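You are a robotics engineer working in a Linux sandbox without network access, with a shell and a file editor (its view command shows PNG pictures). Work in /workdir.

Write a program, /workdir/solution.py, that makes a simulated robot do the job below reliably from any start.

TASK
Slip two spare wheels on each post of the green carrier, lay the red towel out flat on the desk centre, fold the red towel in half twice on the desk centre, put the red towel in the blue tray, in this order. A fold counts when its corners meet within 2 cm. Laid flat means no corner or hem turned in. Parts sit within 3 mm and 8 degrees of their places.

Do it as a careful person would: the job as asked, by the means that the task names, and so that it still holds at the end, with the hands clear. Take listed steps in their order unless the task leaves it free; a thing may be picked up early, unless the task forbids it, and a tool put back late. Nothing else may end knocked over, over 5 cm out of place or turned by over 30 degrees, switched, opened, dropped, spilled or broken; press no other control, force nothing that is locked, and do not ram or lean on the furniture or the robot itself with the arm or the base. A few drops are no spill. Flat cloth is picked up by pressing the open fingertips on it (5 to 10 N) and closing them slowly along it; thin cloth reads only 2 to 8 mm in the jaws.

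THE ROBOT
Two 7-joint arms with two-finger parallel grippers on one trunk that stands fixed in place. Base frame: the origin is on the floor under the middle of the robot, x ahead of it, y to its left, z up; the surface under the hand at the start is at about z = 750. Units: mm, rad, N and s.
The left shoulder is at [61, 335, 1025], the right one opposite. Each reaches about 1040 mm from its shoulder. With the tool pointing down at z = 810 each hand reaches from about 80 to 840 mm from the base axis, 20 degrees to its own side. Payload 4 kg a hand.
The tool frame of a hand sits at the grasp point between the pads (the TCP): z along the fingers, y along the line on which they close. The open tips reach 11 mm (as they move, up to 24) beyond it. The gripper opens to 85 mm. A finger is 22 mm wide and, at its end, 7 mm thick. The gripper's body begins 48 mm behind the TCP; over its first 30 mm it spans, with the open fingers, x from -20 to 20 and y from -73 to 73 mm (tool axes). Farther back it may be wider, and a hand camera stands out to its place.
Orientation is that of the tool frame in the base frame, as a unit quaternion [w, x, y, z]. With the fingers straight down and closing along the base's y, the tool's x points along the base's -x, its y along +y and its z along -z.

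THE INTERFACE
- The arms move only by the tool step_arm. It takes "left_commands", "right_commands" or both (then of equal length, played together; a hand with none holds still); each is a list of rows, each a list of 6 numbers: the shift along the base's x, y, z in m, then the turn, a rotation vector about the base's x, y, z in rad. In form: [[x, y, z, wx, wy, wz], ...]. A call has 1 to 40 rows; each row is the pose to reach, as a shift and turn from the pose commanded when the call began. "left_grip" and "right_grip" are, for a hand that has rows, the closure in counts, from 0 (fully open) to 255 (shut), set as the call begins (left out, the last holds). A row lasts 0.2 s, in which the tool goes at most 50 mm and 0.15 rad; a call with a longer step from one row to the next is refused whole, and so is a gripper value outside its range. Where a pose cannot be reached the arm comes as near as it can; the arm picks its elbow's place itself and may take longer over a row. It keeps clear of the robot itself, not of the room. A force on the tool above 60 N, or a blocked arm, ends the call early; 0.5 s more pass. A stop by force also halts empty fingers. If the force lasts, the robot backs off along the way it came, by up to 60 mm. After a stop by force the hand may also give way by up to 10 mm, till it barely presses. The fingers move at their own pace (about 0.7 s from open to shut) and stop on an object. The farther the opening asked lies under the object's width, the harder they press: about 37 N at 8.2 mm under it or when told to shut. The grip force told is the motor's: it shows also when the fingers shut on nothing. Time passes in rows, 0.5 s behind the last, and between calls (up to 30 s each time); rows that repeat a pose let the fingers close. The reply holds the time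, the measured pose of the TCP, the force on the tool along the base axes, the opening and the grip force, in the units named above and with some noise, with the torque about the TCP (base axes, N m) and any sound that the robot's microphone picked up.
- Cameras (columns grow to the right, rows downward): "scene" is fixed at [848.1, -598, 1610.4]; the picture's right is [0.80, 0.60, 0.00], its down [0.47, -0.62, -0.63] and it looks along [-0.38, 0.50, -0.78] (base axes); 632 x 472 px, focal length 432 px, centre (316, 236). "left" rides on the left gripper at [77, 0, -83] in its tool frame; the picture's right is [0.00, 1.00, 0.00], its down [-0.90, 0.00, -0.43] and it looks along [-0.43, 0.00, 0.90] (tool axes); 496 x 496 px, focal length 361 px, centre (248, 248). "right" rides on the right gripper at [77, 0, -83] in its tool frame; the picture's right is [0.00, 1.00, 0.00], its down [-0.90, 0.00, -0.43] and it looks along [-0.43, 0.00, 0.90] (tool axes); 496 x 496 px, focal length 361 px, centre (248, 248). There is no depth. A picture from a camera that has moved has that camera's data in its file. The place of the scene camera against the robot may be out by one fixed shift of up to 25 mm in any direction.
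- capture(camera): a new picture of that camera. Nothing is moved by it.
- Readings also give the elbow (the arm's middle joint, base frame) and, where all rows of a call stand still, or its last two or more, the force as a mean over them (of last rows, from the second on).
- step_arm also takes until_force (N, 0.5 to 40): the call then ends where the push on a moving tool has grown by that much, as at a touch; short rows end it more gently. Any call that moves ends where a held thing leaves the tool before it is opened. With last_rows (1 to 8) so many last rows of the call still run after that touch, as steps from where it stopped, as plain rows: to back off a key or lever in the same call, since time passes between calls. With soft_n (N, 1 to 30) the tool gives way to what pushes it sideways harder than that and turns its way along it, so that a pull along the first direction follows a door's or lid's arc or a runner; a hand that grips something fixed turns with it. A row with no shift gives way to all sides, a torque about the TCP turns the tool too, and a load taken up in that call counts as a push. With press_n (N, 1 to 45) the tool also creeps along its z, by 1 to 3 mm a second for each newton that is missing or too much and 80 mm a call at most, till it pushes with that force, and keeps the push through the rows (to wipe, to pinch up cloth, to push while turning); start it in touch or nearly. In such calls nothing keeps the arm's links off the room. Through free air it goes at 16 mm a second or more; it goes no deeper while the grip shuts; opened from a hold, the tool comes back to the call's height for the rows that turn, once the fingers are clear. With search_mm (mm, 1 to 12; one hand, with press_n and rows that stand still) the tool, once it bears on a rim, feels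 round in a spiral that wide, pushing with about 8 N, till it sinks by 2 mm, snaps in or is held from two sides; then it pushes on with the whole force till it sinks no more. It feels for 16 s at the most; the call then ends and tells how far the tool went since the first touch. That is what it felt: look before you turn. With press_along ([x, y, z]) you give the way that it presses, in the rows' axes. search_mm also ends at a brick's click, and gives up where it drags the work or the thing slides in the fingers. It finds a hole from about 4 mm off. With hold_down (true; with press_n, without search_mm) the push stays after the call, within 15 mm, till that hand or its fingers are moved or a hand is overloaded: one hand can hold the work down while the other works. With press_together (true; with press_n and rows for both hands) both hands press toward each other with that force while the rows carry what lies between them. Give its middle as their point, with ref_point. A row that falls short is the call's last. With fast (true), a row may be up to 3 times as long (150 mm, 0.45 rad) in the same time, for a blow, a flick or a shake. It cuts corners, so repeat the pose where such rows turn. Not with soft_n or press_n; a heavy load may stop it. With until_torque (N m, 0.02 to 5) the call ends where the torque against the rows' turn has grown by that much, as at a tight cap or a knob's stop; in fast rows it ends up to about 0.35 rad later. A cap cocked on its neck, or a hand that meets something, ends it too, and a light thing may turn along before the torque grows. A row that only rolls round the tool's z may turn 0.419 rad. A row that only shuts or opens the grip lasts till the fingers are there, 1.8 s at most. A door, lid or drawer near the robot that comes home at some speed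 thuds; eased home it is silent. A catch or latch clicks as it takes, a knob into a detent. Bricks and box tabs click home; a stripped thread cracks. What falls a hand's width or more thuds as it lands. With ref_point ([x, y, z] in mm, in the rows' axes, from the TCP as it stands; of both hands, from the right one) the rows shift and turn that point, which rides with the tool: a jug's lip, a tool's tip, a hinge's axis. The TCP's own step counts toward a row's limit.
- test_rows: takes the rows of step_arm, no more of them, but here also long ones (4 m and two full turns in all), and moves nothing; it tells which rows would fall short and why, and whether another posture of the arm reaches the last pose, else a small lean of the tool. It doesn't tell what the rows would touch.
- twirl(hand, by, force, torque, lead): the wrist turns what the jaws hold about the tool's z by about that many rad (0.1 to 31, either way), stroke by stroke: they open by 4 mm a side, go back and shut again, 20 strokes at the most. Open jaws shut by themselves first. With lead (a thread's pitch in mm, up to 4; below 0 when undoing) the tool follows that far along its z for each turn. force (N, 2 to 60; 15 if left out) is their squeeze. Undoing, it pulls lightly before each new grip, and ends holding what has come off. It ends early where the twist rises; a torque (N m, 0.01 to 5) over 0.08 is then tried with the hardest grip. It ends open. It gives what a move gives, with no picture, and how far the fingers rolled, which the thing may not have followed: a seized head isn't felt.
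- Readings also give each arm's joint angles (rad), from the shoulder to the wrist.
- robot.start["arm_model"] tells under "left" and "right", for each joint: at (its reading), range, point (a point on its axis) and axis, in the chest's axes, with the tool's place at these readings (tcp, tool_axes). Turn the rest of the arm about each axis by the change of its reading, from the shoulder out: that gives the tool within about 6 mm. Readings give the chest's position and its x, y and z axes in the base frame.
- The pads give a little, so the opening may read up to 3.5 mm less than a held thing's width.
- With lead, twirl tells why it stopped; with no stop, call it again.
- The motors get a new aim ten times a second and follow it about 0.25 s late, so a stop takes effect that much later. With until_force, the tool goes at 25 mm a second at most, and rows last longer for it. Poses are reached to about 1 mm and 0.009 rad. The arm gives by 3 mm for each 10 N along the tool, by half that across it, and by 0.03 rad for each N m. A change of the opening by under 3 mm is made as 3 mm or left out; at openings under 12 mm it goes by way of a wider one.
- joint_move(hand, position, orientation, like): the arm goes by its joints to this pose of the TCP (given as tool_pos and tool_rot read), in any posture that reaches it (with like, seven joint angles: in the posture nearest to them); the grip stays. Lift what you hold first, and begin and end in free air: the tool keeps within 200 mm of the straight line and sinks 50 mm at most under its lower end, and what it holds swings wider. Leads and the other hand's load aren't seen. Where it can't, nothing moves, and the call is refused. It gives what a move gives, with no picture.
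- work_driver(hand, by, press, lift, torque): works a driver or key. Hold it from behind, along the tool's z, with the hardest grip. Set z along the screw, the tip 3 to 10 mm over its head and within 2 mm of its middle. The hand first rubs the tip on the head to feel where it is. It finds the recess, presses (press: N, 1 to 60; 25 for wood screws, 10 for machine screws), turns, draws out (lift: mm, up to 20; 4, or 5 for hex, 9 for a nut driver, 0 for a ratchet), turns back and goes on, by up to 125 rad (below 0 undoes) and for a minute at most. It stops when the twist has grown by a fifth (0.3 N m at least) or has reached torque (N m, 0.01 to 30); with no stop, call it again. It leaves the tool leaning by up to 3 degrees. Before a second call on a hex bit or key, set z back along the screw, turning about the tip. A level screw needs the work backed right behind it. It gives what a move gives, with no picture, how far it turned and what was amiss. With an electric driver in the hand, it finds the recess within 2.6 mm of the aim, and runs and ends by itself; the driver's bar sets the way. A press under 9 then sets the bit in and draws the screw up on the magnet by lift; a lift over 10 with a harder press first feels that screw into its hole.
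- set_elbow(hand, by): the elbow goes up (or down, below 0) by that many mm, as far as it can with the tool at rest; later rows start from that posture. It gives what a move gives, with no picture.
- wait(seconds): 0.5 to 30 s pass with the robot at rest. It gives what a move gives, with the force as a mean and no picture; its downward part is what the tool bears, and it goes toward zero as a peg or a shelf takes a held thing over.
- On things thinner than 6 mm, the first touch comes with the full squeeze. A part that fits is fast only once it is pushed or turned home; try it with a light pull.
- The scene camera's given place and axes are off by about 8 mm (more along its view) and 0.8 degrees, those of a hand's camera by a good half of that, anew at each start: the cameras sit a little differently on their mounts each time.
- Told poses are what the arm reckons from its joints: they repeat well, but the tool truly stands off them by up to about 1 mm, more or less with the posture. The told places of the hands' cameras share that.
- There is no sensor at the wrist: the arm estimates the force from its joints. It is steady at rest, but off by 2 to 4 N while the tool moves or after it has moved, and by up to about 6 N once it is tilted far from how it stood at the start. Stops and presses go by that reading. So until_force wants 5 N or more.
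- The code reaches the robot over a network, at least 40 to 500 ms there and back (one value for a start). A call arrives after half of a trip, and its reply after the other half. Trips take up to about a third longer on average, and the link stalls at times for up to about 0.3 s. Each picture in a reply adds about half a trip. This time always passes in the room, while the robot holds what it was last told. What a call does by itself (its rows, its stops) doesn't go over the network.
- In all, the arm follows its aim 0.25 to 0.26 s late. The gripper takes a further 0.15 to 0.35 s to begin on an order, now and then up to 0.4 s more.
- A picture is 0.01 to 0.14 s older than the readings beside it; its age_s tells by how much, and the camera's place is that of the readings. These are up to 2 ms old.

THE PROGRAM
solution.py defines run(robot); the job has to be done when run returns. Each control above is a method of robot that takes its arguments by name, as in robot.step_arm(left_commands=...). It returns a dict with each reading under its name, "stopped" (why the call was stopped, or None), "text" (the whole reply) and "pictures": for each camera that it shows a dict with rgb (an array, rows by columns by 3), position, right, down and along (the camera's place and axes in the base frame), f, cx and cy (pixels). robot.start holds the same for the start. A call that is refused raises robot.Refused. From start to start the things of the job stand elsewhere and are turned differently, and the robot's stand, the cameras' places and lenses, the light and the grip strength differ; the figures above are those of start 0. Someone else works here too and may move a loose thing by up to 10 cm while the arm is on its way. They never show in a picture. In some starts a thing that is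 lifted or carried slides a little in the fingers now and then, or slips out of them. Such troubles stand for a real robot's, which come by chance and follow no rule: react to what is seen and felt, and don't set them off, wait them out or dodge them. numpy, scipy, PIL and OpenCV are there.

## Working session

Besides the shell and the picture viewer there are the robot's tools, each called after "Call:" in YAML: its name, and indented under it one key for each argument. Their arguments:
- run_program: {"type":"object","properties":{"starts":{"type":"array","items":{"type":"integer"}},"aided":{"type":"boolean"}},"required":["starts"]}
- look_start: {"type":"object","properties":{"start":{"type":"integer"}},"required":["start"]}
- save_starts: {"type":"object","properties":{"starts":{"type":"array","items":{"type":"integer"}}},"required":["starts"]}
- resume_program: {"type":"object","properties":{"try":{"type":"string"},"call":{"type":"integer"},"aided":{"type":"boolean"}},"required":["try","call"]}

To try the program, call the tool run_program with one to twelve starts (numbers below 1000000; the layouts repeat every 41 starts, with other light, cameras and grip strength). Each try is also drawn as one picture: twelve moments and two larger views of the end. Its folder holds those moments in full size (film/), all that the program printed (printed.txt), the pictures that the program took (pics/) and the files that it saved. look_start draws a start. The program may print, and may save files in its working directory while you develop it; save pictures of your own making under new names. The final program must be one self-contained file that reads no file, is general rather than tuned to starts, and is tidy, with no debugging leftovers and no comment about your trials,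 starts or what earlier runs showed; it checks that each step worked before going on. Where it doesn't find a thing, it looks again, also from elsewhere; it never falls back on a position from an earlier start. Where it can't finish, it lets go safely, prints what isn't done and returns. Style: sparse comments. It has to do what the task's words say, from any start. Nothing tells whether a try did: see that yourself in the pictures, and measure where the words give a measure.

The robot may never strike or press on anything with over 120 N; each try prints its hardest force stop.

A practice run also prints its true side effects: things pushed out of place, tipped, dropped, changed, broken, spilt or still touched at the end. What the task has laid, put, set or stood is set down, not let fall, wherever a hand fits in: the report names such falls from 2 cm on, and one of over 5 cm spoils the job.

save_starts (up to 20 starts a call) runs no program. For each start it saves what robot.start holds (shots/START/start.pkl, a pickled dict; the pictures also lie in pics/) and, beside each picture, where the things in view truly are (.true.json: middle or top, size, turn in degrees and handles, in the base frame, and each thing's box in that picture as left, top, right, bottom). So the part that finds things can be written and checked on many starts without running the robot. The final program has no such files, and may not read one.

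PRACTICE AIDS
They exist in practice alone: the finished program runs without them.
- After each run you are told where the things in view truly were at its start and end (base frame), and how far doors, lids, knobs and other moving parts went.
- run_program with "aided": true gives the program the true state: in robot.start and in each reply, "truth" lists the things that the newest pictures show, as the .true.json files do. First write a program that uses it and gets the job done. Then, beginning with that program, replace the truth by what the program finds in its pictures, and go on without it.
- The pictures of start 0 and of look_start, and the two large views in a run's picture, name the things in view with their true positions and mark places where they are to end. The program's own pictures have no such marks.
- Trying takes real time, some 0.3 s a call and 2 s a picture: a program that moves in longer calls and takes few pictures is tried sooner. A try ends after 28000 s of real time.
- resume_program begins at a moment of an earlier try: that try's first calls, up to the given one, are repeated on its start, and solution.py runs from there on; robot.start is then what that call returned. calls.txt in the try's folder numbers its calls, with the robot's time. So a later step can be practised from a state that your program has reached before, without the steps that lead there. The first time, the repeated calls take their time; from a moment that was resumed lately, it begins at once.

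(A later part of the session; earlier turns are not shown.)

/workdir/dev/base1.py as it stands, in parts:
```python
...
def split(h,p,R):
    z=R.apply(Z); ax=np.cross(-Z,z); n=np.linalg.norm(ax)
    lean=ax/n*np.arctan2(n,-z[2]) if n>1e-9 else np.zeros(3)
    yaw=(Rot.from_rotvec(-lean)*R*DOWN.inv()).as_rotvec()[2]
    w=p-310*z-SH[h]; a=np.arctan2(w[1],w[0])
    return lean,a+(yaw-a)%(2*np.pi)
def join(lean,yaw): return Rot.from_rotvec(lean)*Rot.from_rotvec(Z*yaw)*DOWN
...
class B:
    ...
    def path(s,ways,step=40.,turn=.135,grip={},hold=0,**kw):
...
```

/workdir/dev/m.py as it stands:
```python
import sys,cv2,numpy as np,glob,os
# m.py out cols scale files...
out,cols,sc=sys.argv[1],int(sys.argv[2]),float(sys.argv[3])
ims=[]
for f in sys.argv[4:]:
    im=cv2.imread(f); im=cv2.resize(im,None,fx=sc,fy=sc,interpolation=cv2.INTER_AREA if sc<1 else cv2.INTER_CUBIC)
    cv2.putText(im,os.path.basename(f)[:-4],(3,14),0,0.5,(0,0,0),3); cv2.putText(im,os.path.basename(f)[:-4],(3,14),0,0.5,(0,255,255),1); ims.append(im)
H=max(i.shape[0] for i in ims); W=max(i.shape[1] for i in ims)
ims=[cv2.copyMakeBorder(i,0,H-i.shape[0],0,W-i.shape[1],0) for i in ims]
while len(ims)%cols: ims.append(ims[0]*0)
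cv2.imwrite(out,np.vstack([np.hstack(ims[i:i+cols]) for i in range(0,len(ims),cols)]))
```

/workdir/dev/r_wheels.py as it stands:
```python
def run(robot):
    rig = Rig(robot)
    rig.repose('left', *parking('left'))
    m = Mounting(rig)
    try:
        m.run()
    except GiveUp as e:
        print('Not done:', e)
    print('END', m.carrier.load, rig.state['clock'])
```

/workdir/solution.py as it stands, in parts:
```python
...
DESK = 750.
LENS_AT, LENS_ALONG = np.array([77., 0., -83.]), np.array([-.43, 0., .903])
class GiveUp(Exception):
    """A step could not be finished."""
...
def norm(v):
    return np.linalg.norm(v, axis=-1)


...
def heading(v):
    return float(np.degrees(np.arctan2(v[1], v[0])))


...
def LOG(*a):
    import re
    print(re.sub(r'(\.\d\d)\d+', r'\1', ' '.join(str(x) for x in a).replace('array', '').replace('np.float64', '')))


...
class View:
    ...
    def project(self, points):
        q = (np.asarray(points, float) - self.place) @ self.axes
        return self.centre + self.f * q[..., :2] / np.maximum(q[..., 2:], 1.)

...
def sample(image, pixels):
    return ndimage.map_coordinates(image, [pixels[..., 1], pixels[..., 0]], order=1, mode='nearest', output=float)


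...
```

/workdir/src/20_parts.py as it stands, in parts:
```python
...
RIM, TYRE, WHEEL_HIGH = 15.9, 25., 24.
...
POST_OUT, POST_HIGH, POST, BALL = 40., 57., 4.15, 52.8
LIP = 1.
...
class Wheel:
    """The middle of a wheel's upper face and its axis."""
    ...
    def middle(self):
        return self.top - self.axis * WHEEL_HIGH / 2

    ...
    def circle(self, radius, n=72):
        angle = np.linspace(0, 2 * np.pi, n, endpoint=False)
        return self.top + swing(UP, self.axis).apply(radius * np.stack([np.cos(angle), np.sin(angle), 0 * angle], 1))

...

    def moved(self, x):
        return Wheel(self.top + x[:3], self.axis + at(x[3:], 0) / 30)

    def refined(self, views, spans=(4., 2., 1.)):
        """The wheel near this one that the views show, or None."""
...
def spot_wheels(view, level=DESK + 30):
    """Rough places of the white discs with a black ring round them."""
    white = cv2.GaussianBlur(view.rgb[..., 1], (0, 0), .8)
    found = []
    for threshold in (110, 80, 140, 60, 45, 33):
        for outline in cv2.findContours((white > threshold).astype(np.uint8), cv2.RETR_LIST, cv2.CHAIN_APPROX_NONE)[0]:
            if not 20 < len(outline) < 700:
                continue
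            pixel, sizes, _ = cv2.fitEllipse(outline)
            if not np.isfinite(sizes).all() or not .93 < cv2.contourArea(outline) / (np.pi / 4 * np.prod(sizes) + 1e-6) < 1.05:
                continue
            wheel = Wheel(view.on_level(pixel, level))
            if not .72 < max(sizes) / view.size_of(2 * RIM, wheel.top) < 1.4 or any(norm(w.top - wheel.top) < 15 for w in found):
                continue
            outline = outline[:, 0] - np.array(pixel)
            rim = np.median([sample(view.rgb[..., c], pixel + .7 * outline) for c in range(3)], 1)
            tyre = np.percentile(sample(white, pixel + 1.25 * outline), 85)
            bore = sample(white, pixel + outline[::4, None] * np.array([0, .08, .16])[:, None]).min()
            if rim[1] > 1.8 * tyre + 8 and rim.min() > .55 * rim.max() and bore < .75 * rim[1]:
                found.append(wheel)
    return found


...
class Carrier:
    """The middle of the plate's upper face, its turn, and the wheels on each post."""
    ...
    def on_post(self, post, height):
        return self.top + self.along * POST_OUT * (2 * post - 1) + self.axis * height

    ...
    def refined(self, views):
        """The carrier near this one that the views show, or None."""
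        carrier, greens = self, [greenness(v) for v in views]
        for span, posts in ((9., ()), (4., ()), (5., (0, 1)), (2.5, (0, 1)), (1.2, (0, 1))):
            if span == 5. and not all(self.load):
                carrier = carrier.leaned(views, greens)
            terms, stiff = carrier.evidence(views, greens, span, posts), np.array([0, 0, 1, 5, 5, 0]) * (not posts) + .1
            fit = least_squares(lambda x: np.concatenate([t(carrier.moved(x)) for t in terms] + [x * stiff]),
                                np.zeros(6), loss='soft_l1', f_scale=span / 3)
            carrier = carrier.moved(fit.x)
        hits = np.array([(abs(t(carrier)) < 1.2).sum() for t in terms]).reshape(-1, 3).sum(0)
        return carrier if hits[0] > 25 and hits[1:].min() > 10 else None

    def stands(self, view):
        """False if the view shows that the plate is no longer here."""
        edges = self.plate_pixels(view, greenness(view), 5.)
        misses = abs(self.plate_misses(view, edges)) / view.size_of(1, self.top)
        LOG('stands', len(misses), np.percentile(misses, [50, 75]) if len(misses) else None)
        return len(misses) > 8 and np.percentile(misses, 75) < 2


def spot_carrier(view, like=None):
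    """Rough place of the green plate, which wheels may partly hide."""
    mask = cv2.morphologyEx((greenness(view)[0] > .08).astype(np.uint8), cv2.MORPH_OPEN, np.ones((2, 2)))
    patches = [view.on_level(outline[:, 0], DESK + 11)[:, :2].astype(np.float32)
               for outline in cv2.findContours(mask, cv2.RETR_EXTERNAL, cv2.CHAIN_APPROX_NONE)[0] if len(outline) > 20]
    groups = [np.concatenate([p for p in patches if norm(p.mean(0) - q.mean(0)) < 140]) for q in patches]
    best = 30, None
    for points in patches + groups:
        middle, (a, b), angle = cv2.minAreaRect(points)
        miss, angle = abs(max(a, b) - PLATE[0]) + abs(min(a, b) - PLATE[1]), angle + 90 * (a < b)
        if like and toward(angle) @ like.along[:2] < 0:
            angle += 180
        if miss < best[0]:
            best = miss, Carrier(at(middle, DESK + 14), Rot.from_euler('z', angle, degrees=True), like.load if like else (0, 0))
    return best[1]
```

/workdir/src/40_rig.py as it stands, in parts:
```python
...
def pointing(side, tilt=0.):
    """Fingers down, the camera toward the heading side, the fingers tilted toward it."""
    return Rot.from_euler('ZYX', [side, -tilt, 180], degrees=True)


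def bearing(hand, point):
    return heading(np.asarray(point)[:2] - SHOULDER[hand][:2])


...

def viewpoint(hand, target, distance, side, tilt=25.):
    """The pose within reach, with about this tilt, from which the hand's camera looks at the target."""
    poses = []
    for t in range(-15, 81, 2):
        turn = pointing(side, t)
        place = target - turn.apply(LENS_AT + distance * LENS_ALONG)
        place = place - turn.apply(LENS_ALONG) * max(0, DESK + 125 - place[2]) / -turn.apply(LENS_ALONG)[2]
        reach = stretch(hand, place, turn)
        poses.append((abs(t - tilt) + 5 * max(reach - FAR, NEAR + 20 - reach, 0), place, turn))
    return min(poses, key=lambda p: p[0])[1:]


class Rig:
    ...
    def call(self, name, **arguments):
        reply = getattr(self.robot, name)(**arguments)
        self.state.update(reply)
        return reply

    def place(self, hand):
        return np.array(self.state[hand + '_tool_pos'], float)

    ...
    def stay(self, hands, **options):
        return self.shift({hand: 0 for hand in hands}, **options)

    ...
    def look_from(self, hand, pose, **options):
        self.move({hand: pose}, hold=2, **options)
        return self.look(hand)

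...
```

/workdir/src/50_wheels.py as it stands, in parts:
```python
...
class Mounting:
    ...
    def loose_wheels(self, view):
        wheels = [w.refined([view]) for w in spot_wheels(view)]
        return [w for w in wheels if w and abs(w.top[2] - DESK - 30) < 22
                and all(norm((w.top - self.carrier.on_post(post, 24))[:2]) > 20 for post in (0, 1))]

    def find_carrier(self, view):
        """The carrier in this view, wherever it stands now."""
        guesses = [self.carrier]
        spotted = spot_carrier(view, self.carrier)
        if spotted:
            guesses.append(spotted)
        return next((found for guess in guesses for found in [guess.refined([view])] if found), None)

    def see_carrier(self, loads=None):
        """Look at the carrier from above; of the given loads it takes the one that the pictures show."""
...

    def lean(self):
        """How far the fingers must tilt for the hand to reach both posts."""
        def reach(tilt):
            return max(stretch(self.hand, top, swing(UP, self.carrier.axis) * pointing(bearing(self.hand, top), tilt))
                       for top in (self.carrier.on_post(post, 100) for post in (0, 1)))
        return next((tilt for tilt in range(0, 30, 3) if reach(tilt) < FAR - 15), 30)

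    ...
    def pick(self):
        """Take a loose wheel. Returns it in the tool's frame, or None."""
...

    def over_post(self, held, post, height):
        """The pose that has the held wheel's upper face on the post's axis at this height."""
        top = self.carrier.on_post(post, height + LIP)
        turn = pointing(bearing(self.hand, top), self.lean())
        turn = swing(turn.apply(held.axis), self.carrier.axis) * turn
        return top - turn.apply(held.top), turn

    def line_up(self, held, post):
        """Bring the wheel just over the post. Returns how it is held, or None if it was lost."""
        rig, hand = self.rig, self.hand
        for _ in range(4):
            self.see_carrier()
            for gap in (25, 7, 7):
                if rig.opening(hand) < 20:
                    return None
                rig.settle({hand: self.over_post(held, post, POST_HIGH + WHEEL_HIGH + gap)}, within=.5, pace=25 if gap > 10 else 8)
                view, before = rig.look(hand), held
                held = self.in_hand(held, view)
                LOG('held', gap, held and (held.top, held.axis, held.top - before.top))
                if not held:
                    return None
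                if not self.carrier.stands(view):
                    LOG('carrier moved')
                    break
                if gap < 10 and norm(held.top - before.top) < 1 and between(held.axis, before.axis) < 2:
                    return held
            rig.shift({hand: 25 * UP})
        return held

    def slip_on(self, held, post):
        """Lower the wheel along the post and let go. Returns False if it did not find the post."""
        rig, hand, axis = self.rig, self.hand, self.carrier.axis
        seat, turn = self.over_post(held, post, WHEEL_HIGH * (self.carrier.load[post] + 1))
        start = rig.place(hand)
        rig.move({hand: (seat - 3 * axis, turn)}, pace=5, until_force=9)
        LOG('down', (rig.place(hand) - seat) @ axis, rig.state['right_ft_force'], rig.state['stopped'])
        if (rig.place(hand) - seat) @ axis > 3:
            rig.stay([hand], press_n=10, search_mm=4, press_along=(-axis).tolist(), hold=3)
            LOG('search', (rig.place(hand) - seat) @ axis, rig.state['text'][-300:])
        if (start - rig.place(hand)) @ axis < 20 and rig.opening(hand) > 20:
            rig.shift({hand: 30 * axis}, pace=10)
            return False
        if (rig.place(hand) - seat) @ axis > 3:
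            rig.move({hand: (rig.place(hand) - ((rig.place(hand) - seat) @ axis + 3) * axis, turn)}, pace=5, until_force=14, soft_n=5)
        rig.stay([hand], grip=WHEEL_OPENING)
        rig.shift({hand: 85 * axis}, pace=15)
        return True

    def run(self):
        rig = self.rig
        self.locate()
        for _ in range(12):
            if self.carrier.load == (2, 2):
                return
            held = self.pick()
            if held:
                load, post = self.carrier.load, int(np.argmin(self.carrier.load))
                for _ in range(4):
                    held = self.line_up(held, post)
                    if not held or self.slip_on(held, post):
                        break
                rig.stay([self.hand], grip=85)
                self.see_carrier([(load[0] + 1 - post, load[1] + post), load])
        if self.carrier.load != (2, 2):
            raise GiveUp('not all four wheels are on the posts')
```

Call:
run_program:
  starts: [1,24]

```text
start 1: the program ran to its end; ended at 311 s after 180 calls; force stops 0; side effects: pit wheel is still touched; picture: runs/024_start1/film.png
truly, at the start (base frame, mm): green wheel carrier middle [729.0, -234.0, 787.0], turned -57.0 degrees; white-rimmed spare wheel middle [540.0, -177.0, 767.0], turned 138.0 degrees; white-rimmed spare wheel middle [537.0, -307.0, 768.0], turned -90.0 degrees; white-rimmed spare wheel middle [618.0, -205.0, 768.0], turned 104.0 degrees; white-rimmed spare wheel middle [615.0, -307.0, 768.0], turned -90.0 degrees; red towel middle [711.0, 15.0, 768.0], its own corners [[705.0, 59.0, 753.0], [593.0, 3.0, 758.0], [792.0, -105.0, 753.0], [761.0, 152.0, 753.0]], 33% lying open; desk centre top [665.0, 60.0, 750.0], turned -90.0 degrees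; pit tray top [604.0, 414.0, 754.0], turned -87.0 degrees; small plywood board middle [615.0, -265.0, 753.0], turned -90.0 degrees; hub carrier middle [768.0, -364.0, 766.0], turned -70.0 degrees; blue tray middle [604.0, 414.0, 765.0], turned -87.0 degrees; hub carrier middle [767.0, -411.0, 766.0], turned -120.0 degrees
truly, at the end (base frame, mm): green wheel carrier middle [732.0, -232.0, 786.0], turned -57.0 degrees; white-rimmed spare wheel middle [711.0, -197.0, 801.0], turned 131.0 degrees; white-rimmed spare wheel middle [703.0, -234.0, 866.0], turned -81.0 degrees; white-rimmed spare wheel middle [752.0, -266.0, 774.0], turned 96.0 degrees; white-rimmed spare wheel middle [710.0, -198.0, 777.0], turned -81.0 degrees; red towel middle [711.0, 15.0, 768.0], its own corners [[705.0, 59.0, 753.0], [593.0, 3.0, 758.0], [792.0, -105.0, 753.0], [761.0, 152.0, 753.0]], 33% lying open; desk centre top [665.0, 60.0, 750.0], turned -90.0 degrees; pit tray top [604.0, 414.0, 754.0], turned -87.0 degrees; small plywood board middle [612.0, -261.0, 753.0], turned -90.0 degrees; wheel nut middle [765.0, -365.0, 780.0], turned -70.0 degrees; drive shaft middle [828.0, -290.0, 753.0], turned -94.0 degrees; hub carrier middle [768.0, -364.0, 766.0], turned -70.0 degrees; drive shaft middle [850.0, -290.0, 753.0], turned -84.0 degrees; hub carrier middle [767.0, -411.0, 766.0], turned -120.0 degrees; model rear wing middle [940.0, -300.0, 781.0], turned -6.0 degrees; model shock absorber middle [767.0, -465.0, 757.0], turned -90.0 degrees
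truly, parts that move: shock absorber rod slides from 0 (shut) to 11 (open) mm: -0 at the start, -0 to -0 on the way, -0 at the end; tester knob turns from 0 (shut) to 135 (open) degrees: 45 at the start, 45 to 45 on the way, 45 at the end
p 49.9
carrier (1, 1) (([ 728.15, -232.85,  762.82]), ([ 0.07, -0.  ,  1.  ]), 122.42) None
carrier (2, 1) (([ 725.74, -230.38,  751.48]), ([ 0.08, -0.02,  1.  ]), 121.92) None
wheel [ 542.08 -174.16  780.41] 11.90 [0.26 0.32 0.15] lean 12
grip 49.7
carrier (2, 1) None [ 727.56 -233.64  764.  ]
carrier (2, 1) (([ 726.58, -229.56,  748.74]), ([ 0.05, -0.05,  1.  ]), 121.31) None
held 25 (([ 1.91, -1.21,  4.67]), ([ 0.21, -0.02, -0.98]), ([ 0.23, -0.54,  0.78]))
stands 41 [2.77 3.77]
carrier moved
carrier (2, 1) None [ 727.36 -233.43  764.  ]
carrier (2, 1) (([ 726.21, -229.71,  749.12]), ([ 0.06, -0.05,  1.  ]), 121.32) None
held 25 (([ 1.68, -1.03,  4.47]), ([ 0.21, -0.02, -0.98]), ([-0.23,  0.18, -0.2 ]))
stands 42 [2.54 3.76]
carrier moved
carrier (2, 1) None [ 727.18 -233.24  764.  ]
carrier (2, 1) (([ 726.43, -229.42,  749.13]), ([ 0.05, -0.05,  1.  ]), 121.30) None
held 25 (([ 1.7 , -1.22,  4.6 ]), ([ 0.21, -0.02, -0.98]), ([ 0.02, -0.19,  0.13]))
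stands 41 [2.88 4.01]
carrier moved
carrier (2, 1) None [ 727.1  -233.38  764.  ]
carrier (2, 1) (([ 726.54, -229.79,  748.95]), ([ 0.06, -0.05,  1.  ]), 121.29) None
held 25 (([ 1.72, -1.31,  4.51]), ([ 0.21, -0.02, -0.98]), ([ 0.02, -0.09, -0.09]))
stands 40 [2.87 4.13]
carrier moved
down 15.04 [1.4, -0.1, 1.0] stopped in row 17 (right hand): the force on the tool changed by as much as was asked; the commanded pose now lies on the row's line, as far along as the tool got
search 14.77 147, 0.31, 0.91, -0.19]
right_elbow: [405.0, -345.1, 1264.7]
right joints allow a turn about the tool's z of: [3.49, -3.66]
the right tool went since the first touch: [1.7, 1.7, -0.1]
chest position: [0.0, 0.2, 1024.8]
chest axes: [[1.0, 0.0, 0.00], [0.0, 1.0, -0.00], [-0.00, 0.00, 1.0]]
carrier (2, 2) None [ 729.12 -231.31  764.  ]
carrier (2, 1) None [ 729.12 -231.31  764.  ]
carrier (2, 2) None [ 729.29 -231.38  764.  ]
carrier (2, 1) (([ 729.41, -228.89,  757.11]), ([0.02, 0.01, 1.  ]), 121.65) None
wheel [ 535.58 -303.48  780.49] 2.86 [ 0.58 -0.01  1.74] lean 9
grip 49.9
carrier (2, 1) None [ 729.18 -231.75  764.  ]
carrier (2, 1) None [ 728.86 -231.74  764.  ]
carrier (2, 1) (([ 729.77, -229.44,  760.87]), ([0.05, 0.03, 1.  ]), 120.71) None
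carrier (2, 1) None [ 728.99 -231.55  764.  ]
carrier (2, 1) None [ 728.79 -231.64  764.  ]
carrier (2, 1) (([ 729.53, -230.  ,  760.44]), ([0.05, 0.02, 1.  ]), 121.27) None
carrier (2, 1) None [ 729.22 -231.37  764.  ]
Not done: the carrier could not be seen clearly
END (2, 1) 309.9

start 24: the program ran to its end; ended at 68 s after 42 calls; force stops 0; side effects: pit wheel is still touched; picture: runs/024_start24/film.png
truly, at the start (base frame, mm): green wheel carrier middle [785.0, -337.0, 787.0], turned 30.0 degrees; white-rimmed spare wheel middle [587.0, -373.0, 768.0], turned -90.0 degrees; white-rimmed spare wheel middle [597.0, -468.0, 768.0], turned 103.0 degrees; white-rimmed spare wheel middle [652.0, -369.0, 768.0], turned 86.0 degrees; white-rimmed spare wheel middle [665.0, -457.0, 768.0], turned -90.0 degrees; red towel middle [652.0, -96.0, 770.0], its own corners [[644.0, -59.0, 753.0], [544.0, -140.0, 760.0], [740.0, -139.0, 753.0], [661.0, 50.0, 753.0]], 27% lying open; pit tray top [654.0, 215.0, 754.0], turned -91.0 degrees; small plywood board middle [665.0, -415.0, 753.0], turned -90.0 degrees; wheel nut middle [815.0, -515.0, 780.0], turned -70.0 degrees; blue tray middle [654.0, 215.0, 765.0], turned -91.0 degrees; wheel nut middle [815.0, -560.0, 780.0], turned -120.0 degrees; hub carrier middle [818.0, -514.0, 766.0], turned -70.0 degrees; hub carrier middle [817.0, -562.0, 766.0], turned -120.0 degrees
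truly, at the end (base frame, mm): green wheel carrier middle [785.0, -337.0, 787.0], turned 30.0 degrees; white-rimmed spare wheel middle [587.0, -373.0, 768.0], turned -90.0 degrees; white-rimmed spare wheel middle [597.0, -468.0, 768.0], turned 103.0 degrees; white-rimmed spare wheel middle [758.0, -337.0, 878.0], turned 90.0 degrees; white-rimmed spare wheel middle [665.0, -457.0, 768.0], turned -90.0 degrees; red towel middle [652.0, -96.0, 770.0], its own corners [[644.0, -59.0, 753.0], [544.0, -140.0, 760.0], [740.0, -139.0, 753.0], [661.0, 50.0, 753.0]], 27% lying open; pit tray top [654.0, 215.0, 754.0], turned -91.0 degrees; small plywood board middle [665.0, -415.0, 753.0], turned -90.0 degrees; drive shaft middle [878.0, -440.0, 753.0], turned -94.0 degrees; drive shaft middle [900.0, -440.0, 753.0], turned -84.0 degrees; hub carrier middle [818.0, -514.0, 766.0], turned -70.0 degrees; model rear wing middle [990.0, -450.0, 781.0], turned -6.0 degrees; gearbox cover middle [988.0, -232.0, 761.0], turned 176.0 degrees; instruction sheet middle [635.0, 650.0, 750.0], its own corners [[523.0, 712.0, 750.0], [538.0, 565.0, 750.0], [747.0, 587.0, 750.0], [732.0, 734.0, 750.0]], 100% lying open; 2 mm black hex key middle [950.0, 25.0, 751.0], turned -102.0 degrees; model car chassis middle [1143.0, -221.0, 766.0], turned -179.0 degrees
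truly, parts that move: tester switch slides from 0 (shut) to 10 (open) mm: 0 at the start, 0 to 0 on the way, 0 at the end; shock absorber rod slides from 0 (shut) to 11 (open) mm: -0 at the start, -0 to -0 on the way, -0 at the end
calibrated right 7 [ 0.55 -5.01  6.42] [-0.15  0.   -0.09]
wheel [ 653.22 -369.16  781.66] 1.36 [ 0.24 -0.3   0.48] lean 21
grip 49.5
carrier (0, 0) None [ 792.56 -332.72  764.  ]
carrier (0, 0) None [ 782.7  -338.57  764.  ]
carrier (0, 0) None [ 783.69 -337.72  764.  ]
carrier (0, 0) None [ 787.26 -335.65  764.  ]
carrier (0, 0) None None
carrier (0, 0) None [ 786.57 -336.28  764.  ]
carrier (0, 0) None [ 788.1  -335.02  764.  ]
Not done: the carrier could not be seen clearly
END (0, 0) 67.9
```

```bash
cd /workdir && cut -c1-170 runs/024_start1/printed.txt | head -50; python - <<'E'
import glob,os
A=sorted(glob.glob('runs/024_start1/pics/*_right.png')); B=sorted(glob.glob('runs/024_start24/pics/*_right.png'))
print([os.path.basename(a)[:3] for a in A]); 
os.system('python dev/m.py v/a.png 5 0.75 '+' '.join(A[9:16]+A[-7:-4]+B[-7:-2]))
E
```

```text
calibrated right 7 [-1.39 -5.28 -2.14] [ 0.1   0.1  -0.01]
wheel [ 618.41 -204.1   781.46] 1.66 [0.33 0.4  0.75] lean 9
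grip 49.7
carrier (0, 0) (([ 727.35, -233.12,  763.25]), ([0.08, 0.  , 1.  ]), 122.78) None
held 25 (([ 1.4 , -0.84,  3.37]), ([ 0.14,  0.01, -0.99]), ([ 0.49, -0.22, -0.4 ]))
stands 71 [0.19 0.31]
held 7 (([ 1.72, -0.75,  3.14]), ([ 0.14,  0.01, -0.99]), ([ 0.32,  0.09, -0.24]))
stands 70 [0.18 0.32]
down 1.67 [-1.0, 0.2, 6.4] None
carrier (1, 0) (([ 727.69, -232.68,  763.08]), ([0.07, 0.01, 1.  ]), 122.64) None
wheel [ 615.47 -305.97  781.34] 2.08 [ 0.33 -0.02  0.7 ] lean 12
grip 49.9
carrier (1, 0) (([ 727.3 , -232.69,  763.04]), ([0.07, 0.01, 1.  ]), 122.66) None
held 25 (([ 2.27, -0.57,  3.57]), ([ 0.18,  0.02, -0.98]), ([ 0.81, -1.  , -0.51]))
stands 53 [0.32 0.51]
held 7 (([ 2.16, -0.76,  3.23]), ([ 0.19,  0.02, -0.98]), ([-0.1 , -0.19, -0.34]))
stands 52 [0.26 0.47]
down 1.73 [-3.0, 0.1, 7.1] None
carrier (1, 1) (([ 727.94, -232.87,  762.95]), ([ 0.07, -0.  ,  1.  ]), 122.45) None
wheel [ 540.62 -173.6   779.78] 11.53 [0.36 0.38 0.85] lean 12
grip 49.9
carrier (1, 1) (([ 728.15, -232.85,  762.82]), ([ 0.07, -0.  ,  1.  ]), 122.42) None
carrier (2, 1) (([ 725.74, -230.38,  751.48]), ([ 0.08, -0.02,  1.  ]), 121.92) None
wheel [ 542.08 -174.16  780.41] 11.90 [0.26 0.32 0.15] lean 12
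grip 49.7
carrier (2, 1) None [ 727.56 -233.64  764.  ]
carrier (2, 1) (([ 726.58, -229.56,  748.74]), ([ 0.05, -0.05,  1.  ]), 121.31) None
held 25 (([ 1.91, -1.21,  4.67]), ([ 0.21, -0.02, -0.98]), ([ 0.23, -0.54,  0.78]))
stands 41 [2.77 3.77]
carrier moved
carrier (2, 1) None [ 727.36 -233.43  764.  ]
carrier (2, 1) (([ 726.21, -229.71,  749.12]), ([ 0.06, -0.05,  1.  ]), 121.32) None
held 25 (([ 1.68, -1.03,  4.47]), ([ 0.21, -0.02, -0.98]), ([-0.23,  0.18, -0.2 ]))
stands 42 [2.54 3.76]
carrier moved
carrier (2, 1) None [ 727.18 -233.24  764.  ]
carrier (2, 1) (([ 726.43, -229.42,  749.13]), ([ 0.05, -0.05,  1.  ]), 121.30) None
held 25 (([ 1.7 , -1.22,  4.6 ]), ([ 0.21, -0.02, -0.98]), ([ 0.02, -0.19,  0.13]))
stands 41 [2.88 4.01]
carrier moved
carrier (2, 1) None [ 727.1  -233.38  764.  ]
carrier (2, 1) (([ 726.54, -229.79,  748.95]), ([ 0.06, -0.05,  1.  ]), 121.29) None
held 25 (([ 1.72, -1.31,  4.51]), ([ 0.21, -0.02, -0.98]), ([ 0.02, -0.09, -0.09]))
stands 40 [2.87 4.13]
carrier moved
down 15.04 [1.4, -0.1, 1.0] stopped in row 17 (right hand): the force on the tool changed by as much as was asked; the commanded pose now lies on the row's line, as far a
search 14.77 147, 0.31, 0.91, -0.19]
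right_elbow: [405.0, -345.1, 1264.7]
right joints allow a turn about the tool's z of: [3.49, -3.66]
the right tool went since the first touch: [1.7, 1.7, -0.1]
['000', '006', '009', '011', '014', '016', '019', '021', '024', '026', '030', '032', '040', '045', '047', '055', '058', '060', '066', '069', '076', '082', '085', '092', '095', '097', '099', '102', '109', '112', '115', '117', '120', '123', '130', '132', '135', '139', '141', '146', '150', '152', '158', '161', '163', '169', '179', '181', '184', '186', '188', '193', '200', '202', '204', '207', '209', '211', '213']
```

View /workdir/v/a.png

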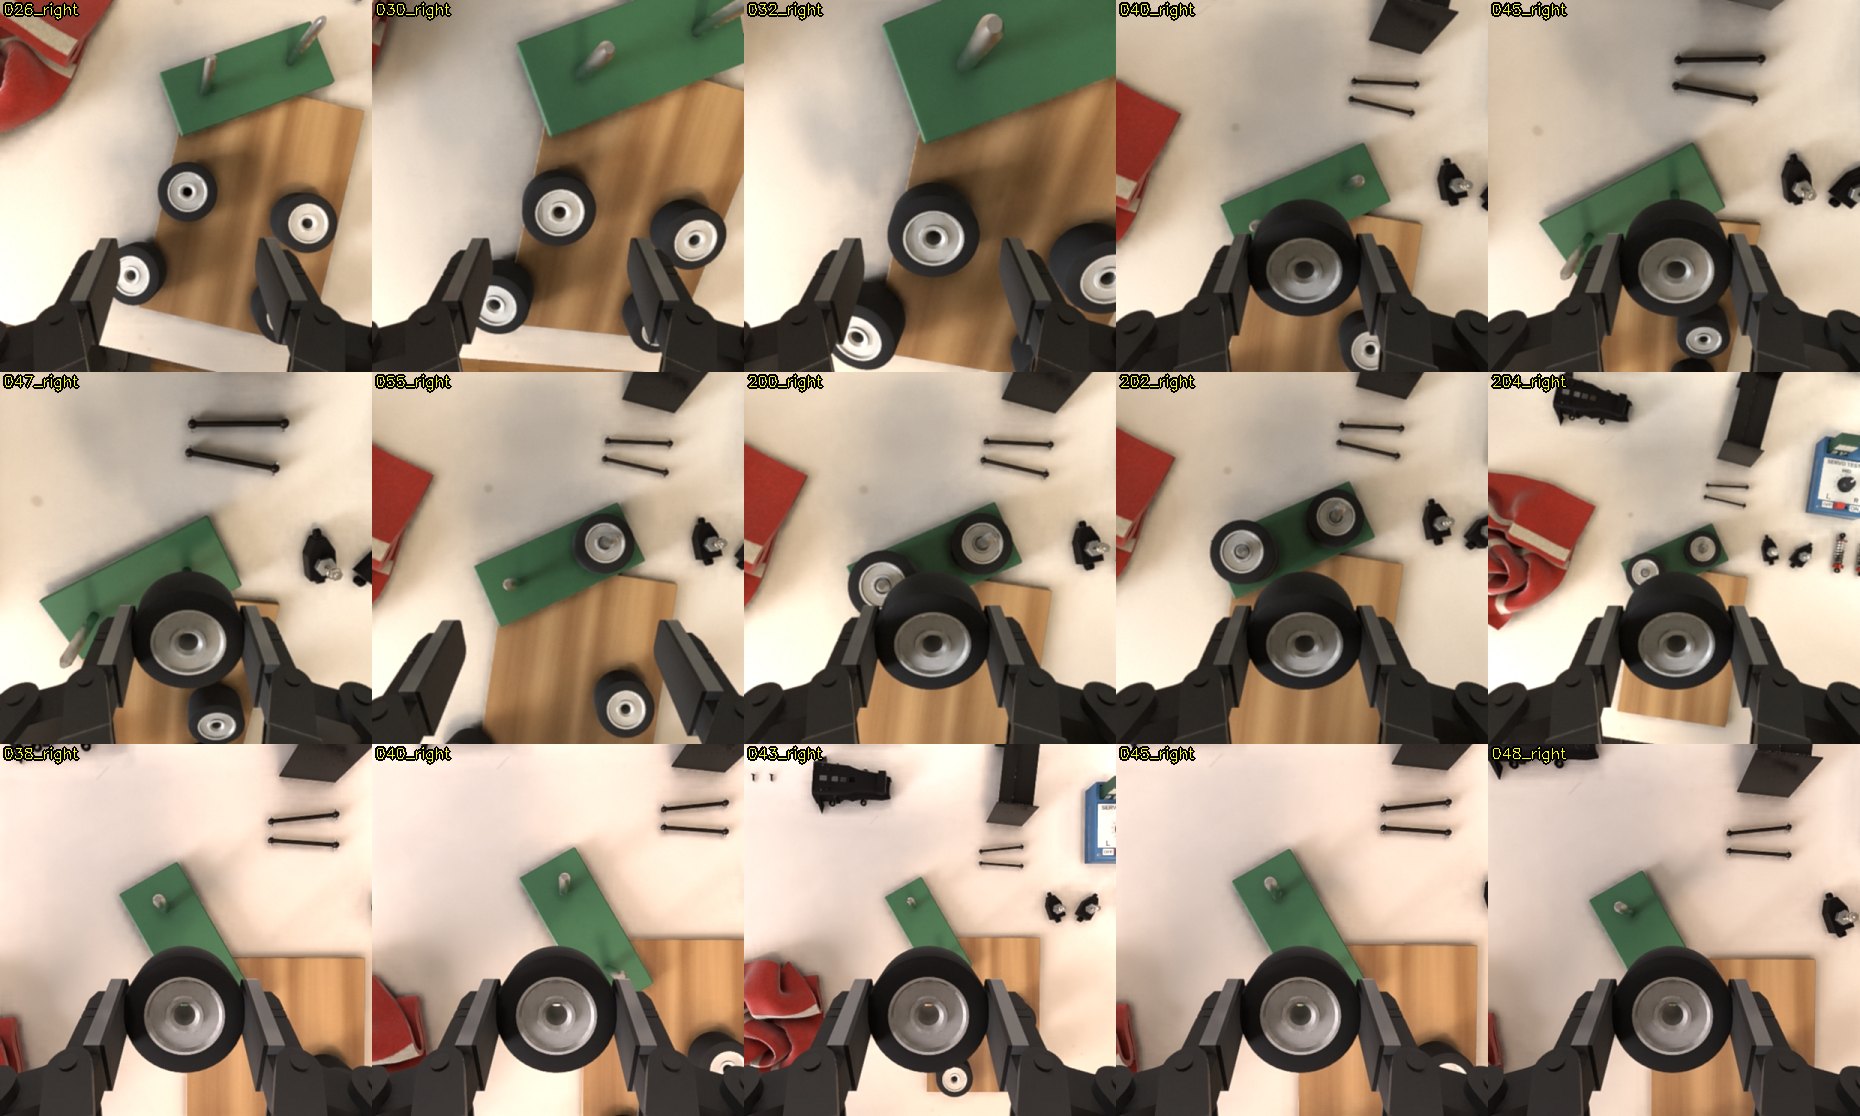

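```bash
cd /workdir && python - <<'E'
s=open('src/40_rig.py').read()
s=s.replace('''def viewpoint(hand, target, distance, side, tilt=25.):
    """The pose within reach, with about this tilt, from which the hand's camera looks at the target."""
    poses = []
    for t in range(-15, 81, 2):
        turn = pointing(side, t)
        place = target - turn.apply(LENS_AT + distance * LENS_ALONG)
        place = place - turn.apply(LENS_ALONG) * max(0, DESK + 125 - place[2]) / -turn.apply(LENS_ALONG)[2]
''','''def viewpoint(hand, target, distance, side, tilt=25., above=0.):
    """The pose within reach, with about this tilt, that shows the target so many degrees above the picture's middle."""
    poses, sight = [], Rot.from_euler('y', above, degrees=True).apply(LENS_ALONG)
    for t in range(-15, 81 - int(above), 2):
        turn = pointing(side, t)
        place = target - turn.apply(LENS_AT + distance * sight)
        place = place + turn.apply(sight) * max(0, DESK + 125 - place[2]) / turn.apply(sight)[2]
''')
s=s.replace("""        self.state.update(reply)
""","""        self.state.update(reply)
        LOG('  stop', self.state['clock'], reply['stopped'][:110]) if reply.get('stopped') else None
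        LOG('  SHORT', self.state['clock'], [l[:200] for l in reply['text'].split('\\n') if 'reach' in l]) if 'reach' in reply['text'] else None
""")
open('src/40_rig.py','w').write(s)

s=open('src/20_parts.py').read()
s=s.replace("""            bore = sample(white, pixel + outline[::4, None] * np.array([0, .08, .16])[:, None]).min()
            if rim[1] > 1.8 * tyre + 8 and rim.min() > .55 * rim.max() and bore < .75 * rim[1]:""","""            if rim[1] > 1.8 * tyre + 8 and rim.min() > .55 * rim.max():""")
s=s.replace('''    def moved(self, x):
        return Wheel(''','''    def has_bore(self, view):
        level = [sample(view.rgb[..., 1], view.project(self.circle(radius))) for radius in (1.5, 11.)]
        return np.percentile(level[0], 25) < .75 * np.median(level[1])

    def moved(self, x):
        return Wheel(''')
s=s.replace('''    def stands(self, view):''','''    def counted(self, view):
        """This carrier with as many wheels on each post as the view shows."""
        spotted, load = spot_wheels(view, DESK + 50), []
        for post in (0, 1):
            guesses = [w for w in spotted if norm((w.top - self.on_post(post, 36))[:2]) < 20]
            guesses += [Wheel(self.on_post(post, n * WHEEL_HIGH + LIP), self.axis) for n in (1, 2)]
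            wheel = next((w for guess in guesses for w in [guess.refined([view])] if w), None)
            load.append(int(np.clip(round((wheel.top - self.top) @ self.axis / WHEEL_HIGH), 1, 2)) if wheel else 0)
        return Carrier(self.top, self.turn, load)

    def stands(self, view):''')
s=s.replace("return carrier if hits[0] > 25 and hits[1:].min() > 10 else None","return carrier if hits[0] > 20 and hits[1:].min() > 10 and abs(carrier.top[2] - DESK - 12) < 9 else None")
s=s.replace("Rot.from_euler('z', angle, degrees=True), like.load if like else (0, 0))","Rot.from_euler('z', angle, degrees=True))")
open('src/20_parts.py','w').write(s)

s=open('src/50_wheels.py').read()
i=s.index("    def find_carrier"); j=s.index("    def lean(self)")
s=s[:i]+'''    def see_carrier(self):
        """Measure the carrier and count its wheels from above, wherever it stands now."""
        known = self.carrier
        for distance, aside in ((250, 0), (250, 25), (400, 0), (250, 0), (260, -25), (480, 0), (250, 0), (230, 15)):
            target = known.top + aside * known.across
            view = self.rig.look_from(self.hand, viewpoint(self.hand, target, distance, bearing(self.hand, target), 8, 17))
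            spotted = spot_carrier(view, known)
            guesses = [known, spotted] if spotted else [known]
            if spotted and norm(spotted.top - known.top) > 12:
                guesses.reverse()
            found = next((c for guess in guesses for c in [guess.counted(view).refined([view])] if c), None)
            LOG('carrier', found and (found.load, found.top, found.axis, heading(found.along)), spotted and spotted.top)
            if found and distance < 300 and norm(found.top - target) < 40:
                self.carrier = found
                return
            known = found or spotted or known
        raise GiveUp('the carrier could not be seen clearly')

'''+s[j:]
s=s.replace("if w and abs(w.top[2] - DESK - 30) < 22\n","if w and abs(w.top[2] - DESK - 30) < 22 and w.has_bore(view)\n")
s=s.replace("""        for _ in range(12):
            if self.carrier.load == (2, 2):
                return
            held = self.pick()
            if held:
                load, post = self.carrier.load, int(np.argmin(self.carrier.load))
                for _ in range(4):
                    held = self.line_up(held, post)
                    if not held or self.slip_on(held, post):
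                        break
                rig.stay([self.hand], grip=85)
                self.see_carrier([(load[0] + 1 - post, load[1] + post), load])
        if self.carrier.load != (2, 2):
            raise GiveUp('not all four wheels are on the posts')
""","""        for _ in range(14):
            self.see_carrier()
            if self.carrier.load == (2, 2):
                return
            held = self.pick()
            for _ in range(4):
                held = held and self.line_up(held)
                if not held or self.slip_on(held):
                    break
        raise GiveUp('not all four wheels are on the posts')
""").replace("""    def run(self):
        rig = self.rig
""","""    def run(self):
""")
s=s.replace("def over_post(self, held, post, height)","def over_post(self, held, height)").replace("top = self.carrier.on_post(post, height + LIP)","top = self.carrier.on_post(np.argmin(self.carrier.load), height + LIP)")
s=s.replace("def line_up(self, held, post)","def line_up(self, held)").replace("self.over_post(held, post, POST_HIGH","self.over_post(held, POST_HIGH")
s=s.replace("def slip_on(self, held, post)","def slip_on(self, held)").replace("self.over_post(held, post, WHEEL_HIGH * (self.carrier.load[post] + 1))","self.over_post(held, WHEEL_HIGH * (min(self.carrier.load) + 1))")
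open('src/50_wheels.py','w').write(s)
E
cat src/[0-8]*.py dev/r_wheels.py > solution.py && python -c "import solution"
```

```text
(no output)
```

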